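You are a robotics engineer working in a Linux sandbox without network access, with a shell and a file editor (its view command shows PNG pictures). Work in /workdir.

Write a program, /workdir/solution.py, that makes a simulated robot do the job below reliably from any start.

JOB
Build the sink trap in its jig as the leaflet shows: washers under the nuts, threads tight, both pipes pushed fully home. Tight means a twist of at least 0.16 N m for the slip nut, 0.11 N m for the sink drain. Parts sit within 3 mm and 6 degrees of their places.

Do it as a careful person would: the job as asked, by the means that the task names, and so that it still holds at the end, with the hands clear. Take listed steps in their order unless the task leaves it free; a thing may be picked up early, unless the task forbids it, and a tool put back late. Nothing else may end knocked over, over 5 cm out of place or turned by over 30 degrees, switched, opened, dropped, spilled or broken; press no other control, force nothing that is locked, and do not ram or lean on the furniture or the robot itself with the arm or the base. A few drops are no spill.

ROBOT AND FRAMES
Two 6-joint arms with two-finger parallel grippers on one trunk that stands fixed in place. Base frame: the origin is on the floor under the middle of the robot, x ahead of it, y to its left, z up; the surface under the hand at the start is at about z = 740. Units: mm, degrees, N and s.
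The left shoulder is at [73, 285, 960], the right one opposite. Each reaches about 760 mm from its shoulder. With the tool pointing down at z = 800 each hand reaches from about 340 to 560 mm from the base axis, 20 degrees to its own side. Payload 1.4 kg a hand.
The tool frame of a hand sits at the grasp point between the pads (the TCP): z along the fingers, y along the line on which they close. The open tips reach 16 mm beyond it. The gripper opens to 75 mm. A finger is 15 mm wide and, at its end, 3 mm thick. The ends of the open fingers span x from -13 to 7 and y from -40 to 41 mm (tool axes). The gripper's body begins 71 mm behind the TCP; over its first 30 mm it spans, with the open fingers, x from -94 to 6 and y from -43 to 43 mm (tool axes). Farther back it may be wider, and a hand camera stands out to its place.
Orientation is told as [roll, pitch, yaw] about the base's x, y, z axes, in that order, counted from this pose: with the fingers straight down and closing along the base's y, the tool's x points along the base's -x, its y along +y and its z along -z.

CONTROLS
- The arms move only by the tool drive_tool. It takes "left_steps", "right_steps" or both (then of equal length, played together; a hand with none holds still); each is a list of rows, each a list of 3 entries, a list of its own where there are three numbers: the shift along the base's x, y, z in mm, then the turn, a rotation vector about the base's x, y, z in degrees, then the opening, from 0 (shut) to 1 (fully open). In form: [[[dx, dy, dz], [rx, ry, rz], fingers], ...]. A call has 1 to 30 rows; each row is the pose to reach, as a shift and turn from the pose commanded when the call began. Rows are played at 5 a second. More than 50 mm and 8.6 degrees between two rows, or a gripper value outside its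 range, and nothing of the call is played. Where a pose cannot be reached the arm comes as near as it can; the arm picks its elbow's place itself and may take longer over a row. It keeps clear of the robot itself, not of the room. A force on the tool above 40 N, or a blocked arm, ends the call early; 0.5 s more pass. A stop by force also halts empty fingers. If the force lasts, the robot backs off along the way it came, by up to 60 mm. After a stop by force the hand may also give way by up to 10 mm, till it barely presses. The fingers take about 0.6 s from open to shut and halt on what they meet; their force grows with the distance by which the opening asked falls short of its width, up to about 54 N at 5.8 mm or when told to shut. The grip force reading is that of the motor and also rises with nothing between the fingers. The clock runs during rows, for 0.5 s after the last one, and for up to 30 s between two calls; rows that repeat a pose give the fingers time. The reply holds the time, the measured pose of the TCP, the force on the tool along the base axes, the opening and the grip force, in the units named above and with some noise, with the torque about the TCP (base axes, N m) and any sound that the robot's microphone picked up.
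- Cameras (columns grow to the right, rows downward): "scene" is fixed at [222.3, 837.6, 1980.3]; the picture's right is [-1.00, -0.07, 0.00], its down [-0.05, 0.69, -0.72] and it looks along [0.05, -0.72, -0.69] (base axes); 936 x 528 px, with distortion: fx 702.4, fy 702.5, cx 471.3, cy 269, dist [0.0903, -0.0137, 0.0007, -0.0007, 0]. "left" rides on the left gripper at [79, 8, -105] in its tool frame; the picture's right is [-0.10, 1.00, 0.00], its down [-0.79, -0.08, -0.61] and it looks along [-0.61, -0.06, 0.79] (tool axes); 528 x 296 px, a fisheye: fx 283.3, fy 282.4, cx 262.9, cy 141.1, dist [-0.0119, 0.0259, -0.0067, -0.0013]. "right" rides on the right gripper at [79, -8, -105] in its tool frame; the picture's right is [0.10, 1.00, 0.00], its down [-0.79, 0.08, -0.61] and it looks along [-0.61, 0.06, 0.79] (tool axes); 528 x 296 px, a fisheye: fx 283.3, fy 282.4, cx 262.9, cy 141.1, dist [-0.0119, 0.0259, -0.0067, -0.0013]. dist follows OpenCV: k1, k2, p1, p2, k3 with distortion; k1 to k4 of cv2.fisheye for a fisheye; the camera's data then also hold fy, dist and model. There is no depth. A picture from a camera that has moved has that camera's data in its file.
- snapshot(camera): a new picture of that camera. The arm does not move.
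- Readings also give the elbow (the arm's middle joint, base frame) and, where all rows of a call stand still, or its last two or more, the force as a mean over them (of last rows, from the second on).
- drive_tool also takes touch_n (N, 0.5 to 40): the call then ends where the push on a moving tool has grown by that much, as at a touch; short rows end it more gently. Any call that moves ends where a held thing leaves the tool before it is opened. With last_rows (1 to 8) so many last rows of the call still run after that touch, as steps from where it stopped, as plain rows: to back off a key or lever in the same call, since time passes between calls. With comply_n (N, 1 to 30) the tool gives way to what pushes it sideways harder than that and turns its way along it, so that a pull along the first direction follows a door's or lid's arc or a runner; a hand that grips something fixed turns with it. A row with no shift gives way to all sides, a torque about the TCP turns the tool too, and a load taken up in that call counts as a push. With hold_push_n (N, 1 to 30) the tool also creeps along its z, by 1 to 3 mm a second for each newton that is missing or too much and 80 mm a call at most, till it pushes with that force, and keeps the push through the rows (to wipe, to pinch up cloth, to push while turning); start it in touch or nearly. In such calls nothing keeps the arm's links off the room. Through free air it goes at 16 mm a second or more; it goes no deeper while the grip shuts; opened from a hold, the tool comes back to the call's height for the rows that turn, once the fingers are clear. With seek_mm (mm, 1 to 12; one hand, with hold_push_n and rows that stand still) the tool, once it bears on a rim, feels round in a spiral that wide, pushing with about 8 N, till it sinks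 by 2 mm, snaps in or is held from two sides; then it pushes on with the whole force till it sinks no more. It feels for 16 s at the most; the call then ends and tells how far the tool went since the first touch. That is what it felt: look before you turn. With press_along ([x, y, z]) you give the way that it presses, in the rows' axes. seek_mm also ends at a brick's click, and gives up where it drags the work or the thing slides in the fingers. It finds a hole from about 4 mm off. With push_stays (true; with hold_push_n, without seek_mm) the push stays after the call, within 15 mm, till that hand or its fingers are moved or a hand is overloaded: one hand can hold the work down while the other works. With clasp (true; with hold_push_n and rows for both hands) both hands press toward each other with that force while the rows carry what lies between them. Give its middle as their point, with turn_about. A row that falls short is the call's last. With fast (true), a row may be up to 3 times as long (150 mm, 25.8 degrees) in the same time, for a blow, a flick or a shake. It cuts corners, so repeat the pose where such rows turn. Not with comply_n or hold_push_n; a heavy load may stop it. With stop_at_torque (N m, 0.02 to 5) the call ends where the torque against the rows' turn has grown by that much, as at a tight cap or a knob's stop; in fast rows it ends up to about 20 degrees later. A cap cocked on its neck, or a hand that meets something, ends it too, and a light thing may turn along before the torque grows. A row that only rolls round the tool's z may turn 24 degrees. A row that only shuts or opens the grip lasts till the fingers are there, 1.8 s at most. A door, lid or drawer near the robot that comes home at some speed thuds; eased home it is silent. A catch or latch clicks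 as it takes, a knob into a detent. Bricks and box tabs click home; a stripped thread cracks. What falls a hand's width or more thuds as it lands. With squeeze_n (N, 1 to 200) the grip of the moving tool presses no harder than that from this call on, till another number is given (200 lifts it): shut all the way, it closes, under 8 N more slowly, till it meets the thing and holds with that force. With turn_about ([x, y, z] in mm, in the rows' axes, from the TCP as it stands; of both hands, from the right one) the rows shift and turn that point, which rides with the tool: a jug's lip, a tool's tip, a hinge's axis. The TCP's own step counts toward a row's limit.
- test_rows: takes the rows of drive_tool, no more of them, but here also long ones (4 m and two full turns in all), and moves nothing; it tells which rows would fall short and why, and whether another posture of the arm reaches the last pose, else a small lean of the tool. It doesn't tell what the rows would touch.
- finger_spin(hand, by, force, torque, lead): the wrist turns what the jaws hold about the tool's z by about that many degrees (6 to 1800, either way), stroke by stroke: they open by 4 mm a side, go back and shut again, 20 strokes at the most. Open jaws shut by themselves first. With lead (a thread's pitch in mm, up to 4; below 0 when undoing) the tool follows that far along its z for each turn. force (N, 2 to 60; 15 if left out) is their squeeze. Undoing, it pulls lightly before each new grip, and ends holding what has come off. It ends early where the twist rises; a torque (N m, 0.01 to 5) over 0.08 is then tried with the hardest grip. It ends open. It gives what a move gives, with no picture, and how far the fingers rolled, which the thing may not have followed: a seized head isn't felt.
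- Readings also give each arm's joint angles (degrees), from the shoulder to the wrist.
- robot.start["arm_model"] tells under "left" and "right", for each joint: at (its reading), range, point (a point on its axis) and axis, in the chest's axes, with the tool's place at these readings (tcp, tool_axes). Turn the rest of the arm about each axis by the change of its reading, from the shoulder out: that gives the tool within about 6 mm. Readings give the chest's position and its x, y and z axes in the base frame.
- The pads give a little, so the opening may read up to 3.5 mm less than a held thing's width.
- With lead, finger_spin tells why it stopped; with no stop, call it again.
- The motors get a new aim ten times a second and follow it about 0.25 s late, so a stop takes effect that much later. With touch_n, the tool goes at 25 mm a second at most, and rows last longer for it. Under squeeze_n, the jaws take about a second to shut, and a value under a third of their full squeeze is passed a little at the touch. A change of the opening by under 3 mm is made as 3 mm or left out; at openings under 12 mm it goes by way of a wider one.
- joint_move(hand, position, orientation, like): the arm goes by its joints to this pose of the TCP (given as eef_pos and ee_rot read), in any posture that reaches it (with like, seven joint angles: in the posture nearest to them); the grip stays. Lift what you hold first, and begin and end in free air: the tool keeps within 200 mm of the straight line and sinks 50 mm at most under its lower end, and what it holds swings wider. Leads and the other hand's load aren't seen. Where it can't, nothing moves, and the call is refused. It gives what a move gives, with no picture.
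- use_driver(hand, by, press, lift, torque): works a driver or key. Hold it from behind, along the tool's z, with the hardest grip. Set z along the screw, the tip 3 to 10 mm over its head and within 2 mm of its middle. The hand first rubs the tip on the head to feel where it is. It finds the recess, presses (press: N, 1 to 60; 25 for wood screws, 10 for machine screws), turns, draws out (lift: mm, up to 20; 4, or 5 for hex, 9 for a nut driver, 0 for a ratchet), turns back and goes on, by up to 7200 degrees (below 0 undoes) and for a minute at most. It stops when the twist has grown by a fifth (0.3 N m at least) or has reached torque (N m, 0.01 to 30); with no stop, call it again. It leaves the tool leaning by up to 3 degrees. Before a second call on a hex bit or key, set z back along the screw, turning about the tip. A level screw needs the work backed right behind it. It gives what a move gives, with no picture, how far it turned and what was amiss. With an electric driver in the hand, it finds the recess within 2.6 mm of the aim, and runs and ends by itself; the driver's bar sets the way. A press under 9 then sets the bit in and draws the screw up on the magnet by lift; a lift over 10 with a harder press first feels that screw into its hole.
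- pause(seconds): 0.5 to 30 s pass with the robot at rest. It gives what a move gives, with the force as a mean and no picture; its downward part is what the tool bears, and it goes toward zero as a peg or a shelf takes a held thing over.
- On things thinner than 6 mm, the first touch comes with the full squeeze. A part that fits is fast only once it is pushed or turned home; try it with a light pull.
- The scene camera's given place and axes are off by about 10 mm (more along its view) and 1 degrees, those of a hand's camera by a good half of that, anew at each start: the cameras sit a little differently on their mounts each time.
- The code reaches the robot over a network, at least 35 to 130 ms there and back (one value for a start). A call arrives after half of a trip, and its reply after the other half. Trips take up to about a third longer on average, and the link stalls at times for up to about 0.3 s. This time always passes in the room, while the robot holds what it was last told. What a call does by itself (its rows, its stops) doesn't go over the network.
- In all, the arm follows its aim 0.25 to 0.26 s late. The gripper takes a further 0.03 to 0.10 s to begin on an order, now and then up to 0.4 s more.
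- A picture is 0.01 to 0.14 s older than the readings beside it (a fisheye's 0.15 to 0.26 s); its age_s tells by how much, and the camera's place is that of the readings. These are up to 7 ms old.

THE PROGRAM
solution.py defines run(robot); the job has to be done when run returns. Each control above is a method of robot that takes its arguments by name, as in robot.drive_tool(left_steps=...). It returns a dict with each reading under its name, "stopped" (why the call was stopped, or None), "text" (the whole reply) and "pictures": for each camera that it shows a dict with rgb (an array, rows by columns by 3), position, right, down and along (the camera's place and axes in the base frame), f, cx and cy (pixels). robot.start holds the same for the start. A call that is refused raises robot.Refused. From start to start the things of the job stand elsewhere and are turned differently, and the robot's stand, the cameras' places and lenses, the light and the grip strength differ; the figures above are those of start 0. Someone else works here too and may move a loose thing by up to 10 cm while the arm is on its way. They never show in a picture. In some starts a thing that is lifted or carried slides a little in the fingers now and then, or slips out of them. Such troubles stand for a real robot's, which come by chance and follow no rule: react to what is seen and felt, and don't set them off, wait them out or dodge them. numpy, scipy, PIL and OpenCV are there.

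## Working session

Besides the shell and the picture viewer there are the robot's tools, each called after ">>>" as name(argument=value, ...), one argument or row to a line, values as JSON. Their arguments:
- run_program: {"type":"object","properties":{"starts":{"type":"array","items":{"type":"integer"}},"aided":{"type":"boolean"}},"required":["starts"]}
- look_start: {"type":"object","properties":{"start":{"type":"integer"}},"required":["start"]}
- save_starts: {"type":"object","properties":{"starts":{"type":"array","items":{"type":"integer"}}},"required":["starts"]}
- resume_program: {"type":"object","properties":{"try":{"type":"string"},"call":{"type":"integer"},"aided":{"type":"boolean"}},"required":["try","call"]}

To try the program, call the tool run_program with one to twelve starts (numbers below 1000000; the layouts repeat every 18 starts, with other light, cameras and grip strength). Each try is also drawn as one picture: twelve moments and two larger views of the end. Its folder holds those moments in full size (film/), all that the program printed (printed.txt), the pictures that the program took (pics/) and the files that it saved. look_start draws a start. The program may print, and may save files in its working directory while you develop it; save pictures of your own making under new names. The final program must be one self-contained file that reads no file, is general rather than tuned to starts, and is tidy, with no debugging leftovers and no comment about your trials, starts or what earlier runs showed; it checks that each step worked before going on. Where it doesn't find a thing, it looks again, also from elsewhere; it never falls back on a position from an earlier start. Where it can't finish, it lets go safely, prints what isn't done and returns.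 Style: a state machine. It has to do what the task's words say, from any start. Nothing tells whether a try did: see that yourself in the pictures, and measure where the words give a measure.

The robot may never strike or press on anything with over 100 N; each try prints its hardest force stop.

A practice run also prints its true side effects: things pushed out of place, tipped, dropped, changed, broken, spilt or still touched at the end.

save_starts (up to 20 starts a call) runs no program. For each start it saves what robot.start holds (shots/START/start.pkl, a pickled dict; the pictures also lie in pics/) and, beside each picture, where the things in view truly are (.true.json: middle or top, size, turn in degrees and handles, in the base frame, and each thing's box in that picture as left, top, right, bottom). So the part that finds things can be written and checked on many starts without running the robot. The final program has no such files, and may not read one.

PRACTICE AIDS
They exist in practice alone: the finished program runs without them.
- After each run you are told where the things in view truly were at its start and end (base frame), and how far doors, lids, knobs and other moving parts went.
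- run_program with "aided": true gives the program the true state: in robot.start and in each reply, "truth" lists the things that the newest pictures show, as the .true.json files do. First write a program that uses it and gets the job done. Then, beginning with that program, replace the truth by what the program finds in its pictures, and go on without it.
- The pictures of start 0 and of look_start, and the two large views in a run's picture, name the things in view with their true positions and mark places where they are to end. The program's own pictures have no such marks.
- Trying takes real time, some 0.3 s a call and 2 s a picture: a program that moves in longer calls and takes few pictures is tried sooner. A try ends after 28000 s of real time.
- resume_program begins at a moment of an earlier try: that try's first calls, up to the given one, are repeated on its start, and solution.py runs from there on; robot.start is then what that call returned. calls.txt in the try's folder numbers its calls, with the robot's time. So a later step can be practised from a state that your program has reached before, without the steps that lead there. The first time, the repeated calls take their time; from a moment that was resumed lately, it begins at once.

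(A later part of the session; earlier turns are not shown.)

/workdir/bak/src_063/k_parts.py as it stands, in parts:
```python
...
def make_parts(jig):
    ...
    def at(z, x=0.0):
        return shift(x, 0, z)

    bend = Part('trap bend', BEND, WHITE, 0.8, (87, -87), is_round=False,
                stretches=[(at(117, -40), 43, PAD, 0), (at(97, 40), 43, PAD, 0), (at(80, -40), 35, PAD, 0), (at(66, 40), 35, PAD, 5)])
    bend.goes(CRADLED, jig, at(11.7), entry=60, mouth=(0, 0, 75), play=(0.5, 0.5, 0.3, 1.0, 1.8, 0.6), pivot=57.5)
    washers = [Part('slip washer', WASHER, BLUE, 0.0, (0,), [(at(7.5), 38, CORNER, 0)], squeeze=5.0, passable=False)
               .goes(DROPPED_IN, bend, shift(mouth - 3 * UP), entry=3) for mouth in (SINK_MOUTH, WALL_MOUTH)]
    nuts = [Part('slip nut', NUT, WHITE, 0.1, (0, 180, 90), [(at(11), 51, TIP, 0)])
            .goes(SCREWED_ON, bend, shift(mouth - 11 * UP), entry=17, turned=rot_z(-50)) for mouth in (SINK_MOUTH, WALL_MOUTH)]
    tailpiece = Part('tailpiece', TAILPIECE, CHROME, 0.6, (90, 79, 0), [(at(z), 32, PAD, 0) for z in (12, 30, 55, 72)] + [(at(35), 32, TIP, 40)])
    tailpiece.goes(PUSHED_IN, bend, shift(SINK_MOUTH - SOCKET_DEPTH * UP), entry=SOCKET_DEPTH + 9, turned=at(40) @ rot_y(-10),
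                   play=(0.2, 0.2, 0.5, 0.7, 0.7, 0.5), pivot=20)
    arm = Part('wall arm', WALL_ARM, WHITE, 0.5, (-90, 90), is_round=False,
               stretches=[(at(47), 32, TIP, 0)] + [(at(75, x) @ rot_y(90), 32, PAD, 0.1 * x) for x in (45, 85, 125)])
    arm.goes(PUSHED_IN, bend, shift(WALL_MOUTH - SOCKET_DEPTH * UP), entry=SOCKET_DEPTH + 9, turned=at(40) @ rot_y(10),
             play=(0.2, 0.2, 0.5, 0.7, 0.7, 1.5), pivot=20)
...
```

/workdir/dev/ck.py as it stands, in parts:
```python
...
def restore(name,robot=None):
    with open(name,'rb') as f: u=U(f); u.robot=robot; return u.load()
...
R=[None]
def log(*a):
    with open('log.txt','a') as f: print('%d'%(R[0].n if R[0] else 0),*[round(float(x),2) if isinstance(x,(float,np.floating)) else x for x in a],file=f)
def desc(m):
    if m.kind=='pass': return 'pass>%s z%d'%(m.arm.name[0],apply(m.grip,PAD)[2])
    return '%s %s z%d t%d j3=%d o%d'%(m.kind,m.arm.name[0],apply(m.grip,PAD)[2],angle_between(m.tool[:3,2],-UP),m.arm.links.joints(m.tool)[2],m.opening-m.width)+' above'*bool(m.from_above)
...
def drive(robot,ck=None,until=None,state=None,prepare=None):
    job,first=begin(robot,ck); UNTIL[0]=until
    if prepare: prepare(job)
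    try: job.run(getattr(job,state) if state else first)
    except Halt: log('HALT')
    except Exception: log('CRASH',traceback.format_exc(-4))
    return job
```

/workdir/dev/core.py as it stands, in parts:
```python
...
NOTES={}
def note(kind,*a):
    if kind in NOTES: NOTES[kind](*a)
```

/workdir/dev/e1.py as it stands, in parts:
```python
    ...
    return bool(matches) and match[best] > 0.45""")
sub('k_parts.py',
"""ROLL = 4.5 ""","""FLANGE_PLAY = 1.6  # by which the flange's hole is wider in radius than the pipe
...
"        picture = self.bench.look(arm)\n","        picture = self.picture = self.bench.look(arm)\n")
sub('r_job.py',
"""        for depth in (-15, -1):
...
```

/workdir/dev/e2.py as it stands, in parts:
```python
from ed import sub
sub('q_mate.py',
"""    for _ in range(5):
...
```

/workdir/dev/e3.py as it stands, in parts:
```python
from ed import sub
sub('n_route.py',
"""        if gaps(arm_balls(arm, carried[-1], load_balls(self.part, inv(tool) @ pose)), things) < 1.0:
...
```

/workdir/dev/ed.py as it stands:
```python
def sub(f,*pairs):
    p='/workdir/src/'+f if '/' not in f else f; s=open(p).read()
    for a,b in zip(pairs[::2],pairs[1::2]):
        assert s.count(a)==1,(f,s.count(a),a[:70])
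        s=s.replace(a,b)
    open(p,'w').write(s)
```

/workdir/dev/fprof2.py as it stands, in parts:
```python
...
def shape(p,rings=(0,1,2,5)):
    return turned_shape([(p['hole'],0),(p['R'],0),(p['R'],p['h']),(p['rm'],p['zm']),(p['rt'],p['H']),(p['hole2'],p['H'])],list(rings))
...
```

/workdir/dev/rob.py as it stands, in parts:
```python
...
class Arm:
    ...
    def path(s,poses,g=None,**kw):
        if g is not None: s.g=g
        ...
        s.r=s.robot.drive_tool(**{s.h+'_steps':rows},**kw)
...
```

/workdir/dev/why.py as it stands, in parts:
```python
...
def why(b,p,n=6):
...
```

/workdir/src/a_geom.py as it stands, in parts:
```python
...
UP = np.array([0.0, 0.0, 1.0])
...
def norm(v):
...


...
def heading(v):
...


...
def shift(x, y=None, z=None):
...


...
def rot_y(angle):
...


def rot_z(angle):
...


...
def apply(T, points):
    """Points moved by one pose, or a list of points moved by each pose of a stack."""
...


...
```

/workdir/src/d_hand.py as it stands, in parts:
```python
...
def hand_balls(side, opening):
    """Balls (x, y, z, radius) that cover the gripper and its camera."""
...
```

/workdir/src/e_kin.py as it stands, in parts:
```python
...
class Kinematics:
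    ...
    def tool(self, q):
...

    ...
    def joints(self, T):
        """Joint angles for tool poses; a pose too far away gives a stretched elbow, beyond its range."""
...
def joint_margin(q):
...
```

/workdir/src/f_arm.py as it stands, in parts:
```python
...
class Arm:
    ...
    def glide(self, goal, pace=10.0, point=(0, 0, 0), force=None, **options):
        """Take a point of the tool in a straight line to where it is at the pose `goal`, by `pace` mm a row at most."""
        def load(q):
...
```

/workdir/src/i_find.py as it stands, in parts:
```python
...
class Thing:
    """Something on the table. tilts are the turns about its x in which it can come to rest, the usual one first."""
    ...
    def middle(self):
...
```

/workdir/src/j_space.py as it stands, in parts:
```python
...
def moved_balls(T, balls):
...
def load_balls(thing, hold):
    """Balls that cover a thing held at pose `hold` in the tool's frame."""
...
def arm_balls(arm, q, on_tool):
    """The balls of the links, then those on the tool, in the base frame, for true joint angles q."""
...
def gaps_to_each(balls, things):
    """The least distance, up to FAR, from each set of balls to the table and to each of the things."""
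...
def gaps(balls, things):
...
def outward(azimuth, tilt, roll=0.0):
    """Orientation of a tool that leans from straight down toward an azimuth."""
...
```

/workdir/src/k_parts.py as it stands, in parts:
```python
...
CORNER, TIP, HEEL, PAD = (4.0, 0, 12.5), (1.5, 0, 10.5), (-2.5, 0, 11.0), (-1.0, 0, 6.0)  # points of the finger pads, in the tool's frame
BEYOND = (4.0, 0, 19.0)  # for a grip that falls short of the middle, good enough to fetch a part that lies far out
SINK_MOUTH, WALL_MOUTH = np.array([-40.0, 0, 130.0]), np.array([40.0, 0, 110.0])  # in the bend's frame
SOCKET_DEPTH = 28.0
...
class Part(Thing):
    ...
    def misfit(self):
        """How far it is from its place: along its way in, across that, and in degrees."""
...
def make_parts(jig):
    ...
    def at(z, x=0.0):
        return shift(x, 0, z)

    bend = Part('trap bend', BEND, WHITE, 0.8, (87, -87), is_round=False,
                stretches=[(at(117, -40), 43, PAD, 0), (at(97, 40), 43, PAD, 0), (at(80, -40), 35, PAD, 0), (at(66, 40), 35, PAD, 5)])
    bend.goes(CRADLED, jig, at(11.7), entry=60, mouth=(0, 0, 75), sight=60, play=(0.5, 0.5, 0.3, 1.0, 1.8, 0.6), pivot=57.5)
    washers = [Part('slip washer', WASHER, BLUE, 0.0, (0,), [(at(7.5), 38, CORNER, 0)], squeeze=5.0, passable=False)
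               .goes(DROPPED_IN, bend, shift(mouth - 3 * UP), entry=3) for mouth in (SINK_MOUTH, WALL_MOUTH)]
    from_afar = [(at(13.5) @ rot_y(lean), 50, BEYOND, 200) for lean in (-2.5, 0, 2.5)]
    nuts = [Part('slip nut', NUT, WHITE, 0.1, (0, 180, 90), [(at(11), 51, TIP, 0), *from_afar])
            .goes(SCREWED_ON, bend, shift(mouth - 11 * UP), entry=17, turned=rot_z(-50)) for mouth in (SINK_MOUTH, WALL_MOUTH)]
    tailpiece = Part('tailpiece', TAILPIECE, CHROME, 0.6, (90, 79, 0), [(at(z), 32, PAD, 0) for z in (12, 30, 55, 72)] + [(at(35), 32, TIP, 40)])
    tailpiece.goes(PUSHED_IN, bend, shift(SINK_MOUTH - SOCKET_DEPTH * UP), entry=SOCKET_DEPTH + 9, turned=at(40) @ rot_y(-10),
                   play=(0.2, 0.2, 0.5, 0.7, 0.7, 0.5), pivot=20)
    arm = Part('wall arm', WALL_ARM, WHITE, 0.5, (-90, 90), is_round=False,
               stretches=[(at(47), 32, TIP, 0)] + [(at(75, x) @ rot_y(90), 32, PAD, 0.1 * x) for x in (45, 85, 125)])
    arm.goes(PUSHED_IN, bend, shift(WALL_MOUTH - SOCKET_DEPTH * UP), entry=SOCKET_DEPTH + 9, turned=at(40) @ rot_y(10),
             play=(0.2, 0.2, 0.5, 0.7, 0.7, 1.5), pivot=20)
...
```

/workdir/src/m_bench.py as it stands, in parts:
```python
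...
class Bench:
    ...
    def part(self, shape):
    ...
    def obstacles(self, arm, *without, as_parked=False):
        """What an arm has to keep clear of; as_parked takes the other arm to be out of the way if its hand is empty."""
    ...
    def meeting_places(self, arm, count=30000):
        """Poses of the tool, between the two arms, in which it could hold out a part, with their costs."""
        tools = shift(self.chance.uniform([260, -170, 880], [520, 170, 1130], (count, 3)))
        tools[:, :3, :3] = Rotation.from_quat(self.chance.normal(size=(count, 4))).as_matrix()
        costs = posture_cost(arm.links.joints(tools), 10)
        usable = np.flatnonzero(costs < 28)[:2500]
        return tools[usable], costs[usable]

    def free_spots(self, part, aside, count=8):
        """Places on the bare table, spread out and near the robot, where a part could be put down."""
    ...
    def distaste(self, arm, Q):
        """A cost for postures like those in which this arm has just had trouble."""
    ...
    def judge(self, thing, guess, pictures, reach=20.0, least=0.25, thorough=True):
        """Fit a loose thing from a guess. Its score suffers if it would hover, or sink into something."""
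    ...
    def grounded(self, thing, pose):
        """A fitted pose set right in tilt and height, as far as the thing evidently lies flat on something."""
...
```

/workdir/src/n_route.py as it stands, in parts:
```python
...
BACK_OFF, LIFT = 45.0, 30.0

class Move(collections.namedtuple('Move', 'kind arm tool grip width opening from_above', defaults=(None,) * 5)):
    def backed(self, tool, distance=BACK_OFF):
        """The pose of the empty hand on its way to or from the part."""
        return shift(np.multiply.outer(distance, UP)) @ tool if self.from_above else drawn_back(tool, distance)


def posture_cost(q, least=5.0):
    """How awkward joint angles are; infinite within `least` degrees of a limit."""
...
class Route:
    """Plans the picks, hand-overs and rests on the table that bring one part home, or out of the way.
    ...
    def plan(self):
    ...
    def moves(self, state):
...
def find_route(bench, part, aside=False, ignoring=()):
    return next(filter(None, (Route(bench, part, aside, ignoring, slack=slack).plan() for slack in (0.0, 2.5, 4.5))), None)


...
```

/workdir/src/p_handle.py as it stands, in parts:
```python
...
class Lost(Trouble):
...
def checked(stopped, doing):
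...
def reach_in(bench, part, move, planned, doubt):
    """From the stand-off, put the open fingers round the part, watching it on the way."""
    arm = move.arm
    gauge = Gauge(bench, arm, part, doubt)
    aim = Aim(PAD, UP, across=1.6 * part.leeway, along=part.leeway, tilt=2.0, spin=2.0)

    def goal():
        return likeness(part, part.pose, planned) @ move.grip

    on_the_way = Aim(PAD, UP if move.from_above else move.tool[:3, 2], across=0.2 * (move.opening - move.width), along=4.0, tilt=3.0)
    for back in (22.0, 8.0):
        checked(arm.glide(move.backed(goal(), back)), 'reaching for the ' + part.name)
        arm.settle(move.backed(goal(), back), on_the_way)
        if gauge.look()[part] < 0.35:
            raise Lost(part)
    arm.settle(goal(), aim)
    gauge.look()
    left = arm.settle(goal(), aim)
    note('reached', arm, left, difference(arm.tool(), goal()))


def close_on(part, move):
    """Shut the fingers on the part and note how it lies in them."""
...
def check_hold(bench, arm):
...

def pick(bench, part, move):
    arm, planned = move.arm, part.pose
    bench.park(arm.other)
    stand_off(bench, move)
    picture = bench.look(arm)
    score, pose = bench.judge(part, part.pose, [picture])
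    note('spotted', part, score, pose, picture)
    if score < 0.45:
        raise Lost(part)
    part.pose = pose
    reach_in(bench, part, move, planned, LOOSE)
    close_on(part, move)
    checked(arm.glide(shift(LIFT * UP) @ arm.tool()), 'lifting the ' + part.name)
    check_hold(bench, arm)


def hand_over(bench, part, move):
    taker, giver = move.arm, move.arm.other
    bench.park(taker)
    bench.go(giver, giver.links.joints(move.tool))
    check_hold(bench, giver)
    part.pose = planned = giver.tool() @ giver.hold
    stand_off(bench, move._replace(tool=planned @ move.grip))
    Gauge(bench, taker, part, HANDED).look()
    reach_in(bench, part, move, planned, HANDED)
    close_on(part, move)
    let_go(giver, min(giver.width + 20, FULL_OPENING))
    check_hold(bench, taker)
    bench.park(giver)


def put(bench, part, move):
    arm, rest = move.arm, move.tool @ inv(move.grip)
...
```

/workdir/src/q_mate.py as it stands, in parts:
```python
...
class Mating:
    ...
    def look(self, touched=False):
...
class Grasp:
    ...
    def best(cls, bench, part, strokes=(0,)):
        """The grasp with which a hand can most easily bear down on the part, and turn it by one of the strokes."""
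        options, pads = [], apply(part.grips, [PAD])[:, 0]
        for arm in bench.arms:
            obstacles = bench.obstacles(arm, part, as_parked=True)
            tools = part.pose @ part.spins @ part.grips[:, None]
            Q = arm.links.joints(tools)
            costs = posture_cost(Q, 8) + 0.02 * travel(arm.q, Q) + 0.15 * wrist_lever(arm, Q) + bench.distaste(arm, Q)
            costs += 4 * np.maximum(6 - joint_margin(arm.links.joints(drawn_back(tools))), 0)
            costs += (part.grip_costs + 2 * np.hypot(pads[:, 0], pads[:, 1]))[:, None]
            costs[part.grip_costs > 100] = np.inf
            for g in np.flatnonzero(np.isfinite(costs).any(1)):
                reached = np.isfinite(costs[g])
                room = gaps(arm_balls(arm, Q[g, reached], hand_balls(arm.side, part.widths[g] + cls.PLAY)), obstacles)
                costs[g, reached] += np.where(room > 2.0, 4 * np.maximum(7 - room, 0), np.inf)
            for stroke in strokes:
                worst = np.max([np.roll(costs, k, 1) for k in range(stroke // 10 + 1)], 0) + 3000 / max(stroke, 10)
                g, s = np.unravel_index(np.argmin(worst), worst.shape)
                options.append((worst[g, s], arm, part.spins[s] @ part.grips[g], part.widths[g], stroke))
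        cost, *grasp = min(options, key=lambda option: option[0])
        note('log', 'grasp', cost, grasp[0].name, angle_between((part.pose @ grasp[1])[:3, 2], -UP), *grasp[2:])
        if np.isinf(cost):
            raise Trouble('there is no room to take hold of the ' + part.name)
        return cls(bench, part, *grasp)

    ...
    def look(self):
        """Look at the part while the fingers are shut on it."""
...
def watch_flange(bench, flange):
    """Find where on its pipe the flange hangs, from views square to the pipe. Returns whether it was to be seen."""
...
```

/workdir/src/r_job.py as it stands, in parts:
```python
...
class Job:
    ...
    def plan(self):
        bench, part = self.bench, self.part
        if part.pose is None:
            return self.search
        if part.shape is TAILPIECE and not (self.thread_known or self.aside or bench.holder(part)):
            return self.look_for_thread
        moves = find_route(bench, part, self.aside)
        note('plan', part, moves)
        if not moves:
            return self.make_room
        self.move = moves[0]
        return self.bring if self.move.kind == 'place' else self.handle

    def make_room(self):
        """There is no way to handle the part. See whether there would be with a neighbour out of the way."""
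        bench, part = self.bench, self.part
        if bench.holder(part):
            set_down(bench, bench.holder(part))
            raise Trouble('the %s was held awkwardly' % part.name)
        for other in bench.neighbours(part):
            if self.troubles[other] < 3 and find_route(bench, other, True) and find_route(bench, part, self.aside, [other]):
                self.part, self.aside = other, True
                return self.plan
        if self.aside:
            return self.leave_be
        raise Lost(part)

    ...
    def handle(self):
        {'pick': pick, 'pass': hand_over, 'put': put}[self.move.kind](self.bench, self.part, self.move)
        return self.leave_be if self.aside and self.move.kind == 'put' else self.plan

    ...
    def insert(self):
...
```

```bash
cd /workdir/dev; cat > e4.py <<'EOF'
from ed import sub
sub('n_route.py',
"""class Move(collections.namedtuple('Move', 'kind arm tool grip width opening from_above', defaults=(None,) * 5)):
""","""class Move(collections.namedtuple('Move', 'kind arm tool grip width opening from_above way', defaults=(None,) * 6)):
    def is_strained(self):
        \"\"\"Whether it is a pick with the arm all but stretched out.\"\"\"
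        return self.kind == 'pick' and self.arm.links.joints(self.tool)[2] < 42

""",
"""    return next(filter(None, (Route(bench, part, aside, ignoring, slack=slack).plan() for slack in (0.0, 2.5, 4.5))), None)
""","""    strained = None
    for slack in (0.0, 2.5, 4.5):
        route = Route(bench, part, aside, ignoring, slack=slack).plan()
        if route and not route[0].is_strained():
            return route
        strained = strained or route
    return strained


def drag_ways(bench, part, length=70.0):
    \"\"\"The clear ways over the table that bring a part nearer to a free spot, with how much nearer.\"\"\"
    ways, spots = apply(rot_z(np.arange(0.0, 360.0, 15.0)), [(length, 0, 0)])[:, 0], bench.free_spots(part, True)
    if not spots:
        return []
    gains = cdist([part.middle], spots).min() - cdist(part.middle + ways, spots).min(1)
    swept = shift(np.multiply.outer(np.linspace(0, 1, 8), ways) + 4 * UP) @ part.pose
    room = gaps_to_each(load_balls(part, swept), bench.things(part))[1:]
    clear = np.all(room > np.minimum(room[:, :1] - 0.5, 8), (0, 1))
    return [(way, gain) for way, gain in zip(ways[clear], gains[clear]) if gain > 0.3 * length]


def find_drag(bench, part, count=20000):
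    \"\"\"A move that sets the shut fingertips into a flat ring which cannot well be picked up, and draws it away; or None.\"\"\"
    height = 2 * part.shape.middle[2]
    if part.shape not in (NUT, FLANGE, WASHER, GASKET) or abs(part.pose[2, 2]) < 0.95 or part.middle[2] > TABLE_Z + height:
        return None
    ways, chance, options = drag_ways(bench, part), bench.chance, []
    for arm in bench.arms:
        things, balls = bench.obstacles(arm, part, as_parked=True), hand_balls(arm.side, 0.0)
        tilts, tips = chance.uniform(0, 62, count), chance.uniform([-6, -6, -8], [6, 6, -4.5], count * np.array([1]) .tolist() + [3] if 0 else (count, 3))
        tools = (shift(part.middle + height / 2 * UP + tips) @ outward(heading(part.middle - arm.links.base) + chance.uniform(-90, 90, count), tilts,
                                                                       chance.uniform(-120, 120, count)) @ shift(-np.array(FINGERTIP)))
        costs = posture_cost(arm.links.joints(tools)) + 0.5 * tilts + bench.distaste(arm, arm.links.joints(tools))
        tools, costs = (array[np.argsort(costs)[:min(2000, np.isfinite(costs).sum())]] for array in (tools, costs))
        free = gaps(moved_balls(shift(np.outer((0, 5, 10, 20), UP))[:, None] @ tools, balls), [Thing('itself', part.shape, pose=part.pose)]).min(0)
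        room = gaps(moved_balls(tools, balls), things)
        costs += np.where((free > 1.5) & (room > 1.5), 5 * np.maximum(4 - free, 0) + 4 * np.maximum(8 - room, 0), np.inf)
        for k in np.argsort(costs)[:min(25, np.isfinite(costs).sum())]:
            for way, gain in ways:
                steps = np.vstack([np.outer((0, 0.3, 0.6, 1), way), np.outer((0.3, 0.6, 1), BACK_OFF * UP), [way + LIFT * UP]])
                Q = arm.links.joints(shift(steps) @ tools[k])
                if joint_margin(Q).min() > 3 and gaps(arm_balls(arm, Q, balls), things).min() > 1.0:
                    options.append((costs[k] - gain, Move('drag', arm, tools[k], inv(part.pose) @ tools[k], 0.0, 0.0, True, way)))
    return min(options, key=lambda option: option[0], default=(None, None))[1]
""".replace("count * np.array([1]) .tolist() + [3] if 0 else (count, 3)","(count, 3)"))
sub('k_parts.py',
"""BEYOND = (4.0, 0, 19.0)  # for a grip that falls short of the middle, good enough to fetch a part that lies far out
""","""FINGERTIP = (1.5, 0, 15.0)
""",
"""    from_afar = [(at(13.5) @ rot_y(lean), 50, BEYOND, 200) for lean in (-2.5, 0, 2.5)]
""","",
"[(at(11), 51, TIP, 0), *from_afar]","[(at(11), 51, TIP, 0)]")
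sub('q_mate.py',"            costs[part.grip_costs > 100] = np.inf\n","")
sub('p_handle.py',
"across=0.2 * (move.opening - move.width), along=4.0","across=max(0.2 * (move.opening - move.width), 1.6), along=4.0",
"""def pick(bench, part, move):
    arm, planned = move.arm, part.pose
""","""def come_to(bench, part, move):
    \"\"\"Bring the fingers to a loose part, making sure on the way of where it lies.\"\"\"
    arm, planned = move.arm, part.pose
""",
"""    reach_in(bench, part, move, planned, LOOSE)
    close_on(part, move)
    checked(arm.glide(shift(LIFT * UP) @ arm.tool()), 'lifting the ' + part.name)
    check_hold(bench, arm)
""","""    reach_in(bench, part, move, planned, LOOSE)


def pick(bench, part, move):
    come_to(bench, part, move)
    close_on(part, move)
    checked(move.arm.glide(shift(LIFT * UP) @ move.arm.tool()), 'lifting the ' + part.name)
    check_hold(bench, move.arm)


def drag(bench, part, move):
    arm = move.arm
    come_to(bench, part, move)
    checked(arm.glide(shift(move.way) @ arm.tool(), pace=5), 'drawing the ' + part.name)
    part.pose = shift(0.9 * move.way) @ part.pose
    checked(arm.glide(shift(LIFT * UP - 0.1 * move.way) @ arm.tool()), 'leaving the ' + part.name)
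    score, pose = bench.judge(part, part.pose, [bench.look(arm)])
    note('log', 'dragged', score, (pose - part.pose)[:3, 3])
    if score < 0.45:
        raise Lost(part)
    part.pose = bench.grounded(part, pose)
""")
sub('r_job.py',
"""        self.move = moves[0]
""","""        self.move = (moves[0].is_strained() and find_drag(bench, part)) or moves[0]
""",
"""        \"\"\"There is no way to handle the part. See whether there would be with a neighbour out of the way.\"\"\"
""","""        \"\"\"There is no way to handle the part. Move a neighbour away if that would help, or else draw the part out.\"\"\"
""",
"""        if self.aside:
            return self.leave_be
""","""        self.move = find_drag(bench, part)
        if self.move:
            return self.handle
        if self.aside:
            return self.leave_be
""",
"{'pick': pick, 'pass': hand_over, 'put': put}","{'pick': pick, 'drag': drag, 'pass': hand_over, 'put': put}")
EOF
python e4.py; cat > w7.py <<'EOF'
from why import *
np.set_printoptions(suppress=True,linewidth=200,precision=1)
job,_=restore('/workdir/runs/065_start28/ck_719_plan.pkl'); b=job.bench; p=job.part
t=time.time(); print([desc(m) for m in find_route(b,p)],time.time()-t)
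for f in ('065_start29/ck_434_plan','065_start40/ck_1428_plan'):
    job,_=restore('/workdir/runs/'+f+'.pkl'); b=job.bench; p=job.part; print(f,p.middle,p.pose[:3,2])
    print([(w.round(),round(g)) for w,g in drag_ways(b,p)])
    for k in range(3):
        t=time.time(); m=find_drag(b,p); print(m and (desc(m),m.way,m.arm.links.joints(m.tool),apply(m.tool,FINGERTIP)-p.middle),time.time()-t)
EOF
python w7.py
```

```text
['pick r z35 t48 j3=58 o8', 'place r z35 t57 j3=88 o22'] 3.182786464691162
065_start29/ck_434_plan [730.2  56.3 750. ] [ 0. -0.  1.]
[(array([-18.,  68.,   0.]), 37), (array([-35.,  61.,   0.]), 53), (array([-49.,  49.,   0.]), 64), (array([-61.,  35.,   0.]), 69), (array([-68.,  18.,   0.]), 69), (array([-70.,   0.,   0.]), 62), (array([-68., -18.,   0.]), 49), (array([-61., -35.,   0.]), 34)]
('drag l z21 t50 j3=41 o0 above', array([-60.6,  35. ,   0. ]), array([ 20.4,  80.3,  41.4,   9.5, 104.9,  90. ]), array([ 2.4, -3.9,  5.4])) 0.17943096160888672
('drag l z21 t51 j3=39 o0 above', array([-60.6,  35. ,   0. ]), array([17.2, 81.7, 39.7,  7.1, 92.9, 79.7]), array([ 5. , -2.4,  5. ])) 0.15375733375549316
('drag l z21 t55 j3=44 o0 above', array([-60.6,  35. ,   0. ]), array([ 21.8,  80. ,  44.1,   1.1,  82.6, -69.1]), array([ 4.5, -5.5,  5.2])) 0.17242145538330078
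065_start40/ck_1428_plan [547.3 -67.3 744.9] [-0.  0.  1.]
[]
None 0.5256555080413818
None 0.486253023147583
None 0.4898397922515869
```

```bash
cd /workdir/dev; cat > w8.py <<'EOF'
from why import *
np.set_printoptions(suppress=True,linewidth=200,precision=0)
job,_=restore('/workdir/runs/065_start40/ck_1428_plan.pkl'); bench=job.bench; part=job.part; length=70
print(bench.jig.pose[:3,3],heading(bench.jig.pose[:3,0]),apply(inv(bench.jig.pose),part.middle),bench.free_spots(part,True))
ways, spots = apply(rot_z(np.arange(0.0, 360.0, 15.0)), [(length, 0, 0)])[:, 0], bench.free_spots(part, True)
gains = cdist([part.middle], spots).min() - cdist(part.middle + ways, spots).min(1)
swept = shift(np.multiply.outer(np.linspace(0, 1, 8), ways) + 4 * UP) @ part.pose
room = gaps_to_each(load_balls(part, swept), bench.things(part))[1:]
print(gains); print(room.min((0,1))); print([(t.name,r.round()) for t,r in zip(bench.things(part),room[:,0,0])])
why(bench,part,4)
EOF
python w8.py
```

```text
[523.  61. 740.] -91.80247940706771 [128.  29.   5.] [array([277.,  61., 740.]), array([359.,  -5., 740.]), array([294., -45., 740.]), array([ 250., -106.,  740.]), array([361.,  79., 740.]), array([473., 286., 740.]), array([356., -89., 740.]), array([ 473., -365.,  740.])]
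[-70. -68. -58. -46. -31. -14.   4.  22.  39.  53.  61.  63.  69.  69.  61.  48.  31.  13.  -5. -22. -37. -50. -60. -66.]
[ 3. -5. -5. -5. -5. -5. -5. -5. -5. -5. -5. -5. -3. -5. -5. -5. -5. -5. -5. -5. -5. -4. -0.  4.]
[('jig', np.float64(4.0)), ('leaflet', np.float64(40.0)), ('peg board', np.float64(7.0)), ('pegs', np.float64(31.0)), ('trap bend', np.float64(40.0)), ('slip washer', np.float64(40.0)), ('slip washer', np.float64(40.0)), ('slip nut', np.float64(40.0)), ('slip nut', np.float64(40.0)), ('tailpiece', np.float64(40.0)), ('wall arm', np.float64(40.0)), ('wall flange', np.float64(40.0)), ('sink drain', np.float64(40.0)), ('strainer', np.float64(40.0))]
left reachable 206 best margin 60.3
right reachable 401 best margin 70.6
   left tilt 52 z16 [ 46.  68.  60.  19. 133.  46.] margins 37.6 37.1 42.0 gap -5.6 wall flange
   right tilt 52 z16 [ 30.  48. 107. -26. 103.  10.] margins 62.0 66.8 58.3 gap -5.6 wall flange
   left tilt 52 z17 [ 46.  68.  60.  19. 133.  46.] margins 37.9 37.5 42.0 gap -5.8 wall flange
   right tilt 52 z17 [ 30.  48. 107. -26. 103.  10.] margins 62.3 67.0 58.3 gap -5.8 wall flange
```

```bash
cd /workdir/dev; cat > e5.py <<'EOF'
from ed import sub
sub('n_route.py',"def find_drag(bench, part, count=20000):","def find_drag(bench, part, count=60000):",
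"""        tools = (shift(part.middle + height / 2 * UP + tips) @ outward(heading(part.middle - arm.links.base) + chance.uniform(-90, 90, count), tilts,
                                                                       chance.uniform(-120, 120, count)) @ shift(-np.array(FINGERTIP)))
        costs = posture_cost(arm.links.joints(tools)) + 0.5 * tilts + bench.distaste(arm, arm.links.joints(tools))
        tools, costs = (array[np.argsort(costs)[:min(2000, np.isfinite(costs).sum())]] for array in (tools, costs))
""","""        turns = outward(heading(part.middle - arm.links.base) + chance.uniform(-60, 60, count), tilts, chance.uniform(-120, 120, count))
        tools = shift(part.middle + height / 2 * UP + tips) @ turns @ shift(-np.array(FINGERTIP))
        Q = arm.links.joints(tools)
        costs = posture_cost(Q) + 0.5 * tilts + bench.distaste(arm, Q)
        usable = np.flatnonzero(np.isfinite(costs))[:6000]
        tools, costs = tools[usable], costs[usable]
""")
EOF
python e5.py; python w7.py; cat t_mock.py; head -30 ../src/a_geom.py; grep -n "note(" ../src/*.py | wc -l
```

```text
['pick r z35 t48 j3=58 o8', 'place r z35 t57 j3=88 o22'] 3.0991053581237793
065_start29/ck_434_plan [730.2  56.3 750. ] [ 0. -0.  1.]
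[(array([-18.,  68.,   0.]), 37), (array([-35.,  61.,   0.]), 53), (array([-49.,  49.,   0.]), 64), (array([-61.,  35.,   0.]), 69), (array([-68.,  18.,   0.]), 69), (array([-70.,   0.,   0.]), 62), (array([-68., -18.,   0.]), 49), (array([-61., -35.,   0.]), 34)]
('drag l z21 t54 j3=46 o0 above', array([-60.6,  35. ,   0. ]), array([ 22. ,  79.3,  46.5,  -0.1,  83.5, -78.6]), array([ 4.9, -2.9,  5.5])) 0.6973438262939453
('drag l z21 t53 j3=44 o0 above', array([-60.6,  35. ,   0. ]), array([ 20.7,  79.3,  44.9,   3.7,  77.9, -81. ]), array([ 3. , -4. ,  5.4])) 0.5858125686645508
('drag l z21 t51 j3=44 o0 above', array([-60.6,  35. ,   0. ]), array([ 20. ,  79.7,  44.3,   5.3, 103.7,  91.2]), array([ 4.6, -3.6,  5.2])) 0.6084623336791992
065_start40/ck_1428_plan [547.3 -67.3 744.9] [-0.  0.  1.]
[]
None 1.7425811290740967
None 1.6053907871246338
None 1.6147441864013672
"""dry run against an ideal robot without pictures, to catch slips of the pen"""
from plan0 import *
import inspect as ins, core
class Ideal:
    class Refused(Exception): pass
    def __init__(s):
        s.start=Mock.start; s.t=0; s.strokes=0
    def attach(s,job): s.job=job; s.q={a.name:a.q.copy() for a in job.bench.arms}; s.w={'left':75,'right':75}; s.k={a.name:a.links for a in job.bench.arms}; s.true={n:q.copy() for n,q in s.q.items()}
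    def reply(s):
        r=dict(stopped=None,time=s.t); names=[f.function for f in ins.stack(0)]
        for n,q in s.true.items():
            T=s.k[n].tool(q); r[n+'_eef_pos']=T[:3,3]; r[n+'_ee_rot']=Rotation.from_matrix((T@TOOL_DOWN)[:3,:3]).as_euler('xyz',degrees=True)
            r[n+'_joint angles']=np.insert(q,2,0); r[n+'_gripper_width']=s.w[n]; r[n+'_contact_force']=[0,0,0]; r[n+'_grip_force']=0
            r[n+'_torque']=[0,0,.4*('turn' in names and s.strokes>2)]
        if 'push' in names: r['heard']='snap'
        if 'turn' in names and 'grip' in names: s.strokes+=.5
        if 'let_go' in names: s.strokes=0
        return r
    def joint_move(s,hand,position,orientation,like): s.q[hand]=np.delete(like,2); s.true[hand]=s.q[hand].copy(); return s.reply()
    def drive_tool(s,squeeze_n=None,**k):
        (key,rows),=k.items(); n=key[:-6]; assert len(rows)<=30; T0=s.k[n].tool(s.q[n]); prev=np.zeros(6); arm=next(a for a in s.job.bench.arms if a.name==n)
        fr={f.function:f.frame for f in ins.stack(0)}
        for d,r,f in rows:
            x=np.array(d+r); assert norm(x[:3]-prev[:3])<50 and norm(difference(displaced(T0,prev),displaced(T0,x))[3:])<8.6; prev=x
            s.q[n]=s.k[n].joints(displaced(T0,x)); s.t+=.2; c=s.q[n]-arm.balance(s.q[n]); b=arm.band(c)
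            if 'push' not in fr and 'shake' not in fr: s.true[n]=np.clip(s.true[n],c-b,c+b)
        if 'shake' in fr: s.true[n]=arm.readings_for(arm.links.joints(fr['shake'].f_locals['goals'][-1]))
        if f>0: s.w[n]=75*f
        elif 'close_on' in fr: s.w[n]=fr['close_on'].f_locals['move'].width-1
        elif 'take_hold' in fr: s.w[n]=fr['take_hold'].f_locals['self'].width-1
        s.t+=.5
        return s.reply()
def look(g,touched=False):
    g.support={t:.9 for t in g.watched()}; g.in_view={t:100 for t in g.support}; p=g.target
    if isinstance(p,Part) and p.fitted and 'let_go' in [f.function for f in ins.stack(0)]+['let_go']*(p.how!=SCREWED_ON and p.how!=PUSHED_IN): p.local=likeness(p,p.place,p.local)
    return g.support
Gauge.look=look; Bench.look=lambda s,a:None; Bench.judge=lambda s,t,g,*a,**k:(.9,g); Job.look_for_thread=lambda s:(setattr(s,'thread_known',True),s.plan)[1]
NOTES['spotted']=lambda *a:None; NOTES['state']=lambda j,s:log('STATE',s.__name__,j.part.name if j.part else '')
for s in sys.argv[1:]:
    job=load(s); robot=Ideal(); robot.attach(job); R[0]=Proxy(robot); open('log.txt','w')
    for a in job.bench.arms: a.robot=R[0]
    t=time.time(); job.run(job.foresee); print(s,'sim %.0f cpu %.0f'%(robot.t,time.time()-t),R[0].n); os.system('grep TROUBLE log.txt')
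import collections
import contextlib
import copy
import functools
import heapq
import itertools

import cv2
import numpy as np
from scipy.optimize import least_squares
from scipy.spatial import ConvexHull
from scipy.spatial.distance import cdist
from scipy.spatial.transform import Rotation

cv2.setNumThreads(1)

# ---------------------------------------------------------------- geometry
# Lengths are mm, angles degrees, poses 4 x 4 matrices (or stacks of them).

TABLE_Z = 740.0
UP = np.array([0.0, 0.0, 1.0])
IDENTITY = np.eye(4)


def unit(v):
    v = np.asarray(v, float)
    return v / (np.linalg.norm(v, axis=-1, keepdims=True) + 1e-12)


def norm(v):
34
```

```bash
cd /workdir/dev; time python t_mock.py 15 9 2>&1 | tail -12
```

```text
  File "/workdir/src/r_job.py", line 19, in run
    state = state()
  File "/workdir/src/r_job.py", line 217, in examine
    if not (part.fast or (watch_flange(self.bench, part) if part.how == SLID_ON else watch(self.bench, part, DROPPED))):
                          ~~~~~~~~~~~~^^^^^^^^^^^^^^^^^^
  File "/workdir/src/q_mate.py", line 442, in watch_flange
    outlines = [Outline(gauge.picture, FLANGE, seen @ place, [(WALL_ARM, seen)]) for place in places]
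                ~~~~~~~^^^^^^^^^^^^^^^^^^^^^^^^^^^^^^^^^^^^^^^^^^^^^^^^^^^^^^^^^
  File "/workdir/src/c_vision.py", line 115, in __init__
    P, along = shape.edges(eye, spacing * norm(eye - shape.middle) / picture.focal[0])
                                                                     ^^^^^^^^^^^^^
AttributeError: 'NoneType' object has no attribute 'focal'
real	0m25.024s
user	0m25.068s
sys	0m0.120s
```

```bash
cd /workdir/dev; sed -i 's/^NOTES\[.spotted.\]=lambda \*a:None;/core.watch_flange=lambda b,f:(setattr(f,"local",f.place),True)[1]\n&/' t_mock.py; time python t_mock.py 15 9 2>&1 | tail -12
cat > t_wf.py <<'EOF'
from ck import *
NOTES.clear(); NOTES['log']=print
n=0
for d in sorted(glob.glob('/workdir/runs/065_start*')):
    L=[l.split() for l in open(d+'/log.txt')]; views=[]
    for w in L:
        if len(w)>3 and w[1]=='STATE': views=[]; ck='%s/ck_%s_%s.pkl'%(d,w[0],w[2])
        if len(w)>3 and w[1]=='#watched': views.append(int(w[0]))
        if len(w)>3 and w[1]=='EXAMINED' and w[3]=='flange' and ck.endswith('examine.pkl') and n<4:
            n+=1; job,_=restore(ck); b=job.bench; todo=list(views); print(ck,w[4:7])
            def aim_at(*a,**k):
                if not todo: return None
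                v=todo.pop(0); b.pic=pickle.load(open(f'{d}/g/{v}.pkl','rb'))[0]; arm=b.arms[0 if glob.glob(f'{d}/pics/{v-1:03d}_left.png')+glob.glob(f'{d}/pics/{v:03d}_left.png') else 1]
                arm=min(b.arms,key=lambda a:norm((a.links.tool(b.pic.q)-b.pic.tool)[:3,3]))
                arm.q=b.pic.q; arm.command=arm.q+b.pic.lead; arm.drift=np.zeros(6); b.pic.arm=arm; return arm
            b.aim_at=aim_at; b.look=lambda a:b.pic
            t=time.time(); print(watch_flange(b,job.part),job.part.misfit(),time.time()-t)
            break
EOF
python t_wf.py
```

```text
The trap is built.
15 sim 1059 cpu 26 559
The trap is built.
9 sim 1089 cpu 32 557
/workdir/runs/065_start30/ck_852_examine.pkl ['1.6', '3.1', '1.8']
flange 1.999999999999865 1.999999999999865 0.5602804533110998 0.3380394562876384
flange 1.999999999999865 1.999999999999865 0.6717613826686936 0.39945165484733003
True (np.float64(1.999999999999858), 1.5999999999999943, 0.0) 3.0654847621917725
/workdir/runs/065_start31/ck_1088_examine.pkl ['-10.0', '1.7', '14.7']
flange -11.600000000000087 -11.600000000000087 0.5720588200161736 0.37109643710552376
flange -10.80000000000009 -11.600000000000087 0.5983946852873216 0.34942035321182807
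True (np.float64(-11.60000000000008), 1.5999999999999943, 0.0) 2.8371613025665283
/workdir/runs/065_start35/ck_959_examine.pkl ['0.1', '1.0', '0.3']
flange 0.3999999999998707 0.3999999999998707 0.7024795815145252 0.427596539112848
flange 0.7999999999998693 0.7999999999998693 0.7023548346230859 0.358697938238125
True (np.float64(0.7999999999998693), 1.5999999999999943, 0.0) 3.0530507564544678
/workdir/runs/065_start36/ck_922_examine.pkl ['-2.2', '0.8', '11.2']
flange -8.800000000000097 -8.800000000000097 0.579320251617297 0.33052443275742827
flange -9.600000000000094 -9.200000000000095 0.5389283420776532 0.3703057667267747
True (np.float64(-9.200000000000102), 1.5999999999999943, 0.0) 3.6337058544158936
real	0m58.777s
user	0m59.049s
sys	0m0.316s
```

```bash
cd /workdir; cp -r src bak/src_066; cat > solution.py <<'EOF'
import sys; sys.path.insert(0,'/workdir/dev')
from ck import *
def run(robot): drive(robot,until=lambda j,s:R[0].last.get('time',0)>3600)
EOF
```

```text
(no output)
```

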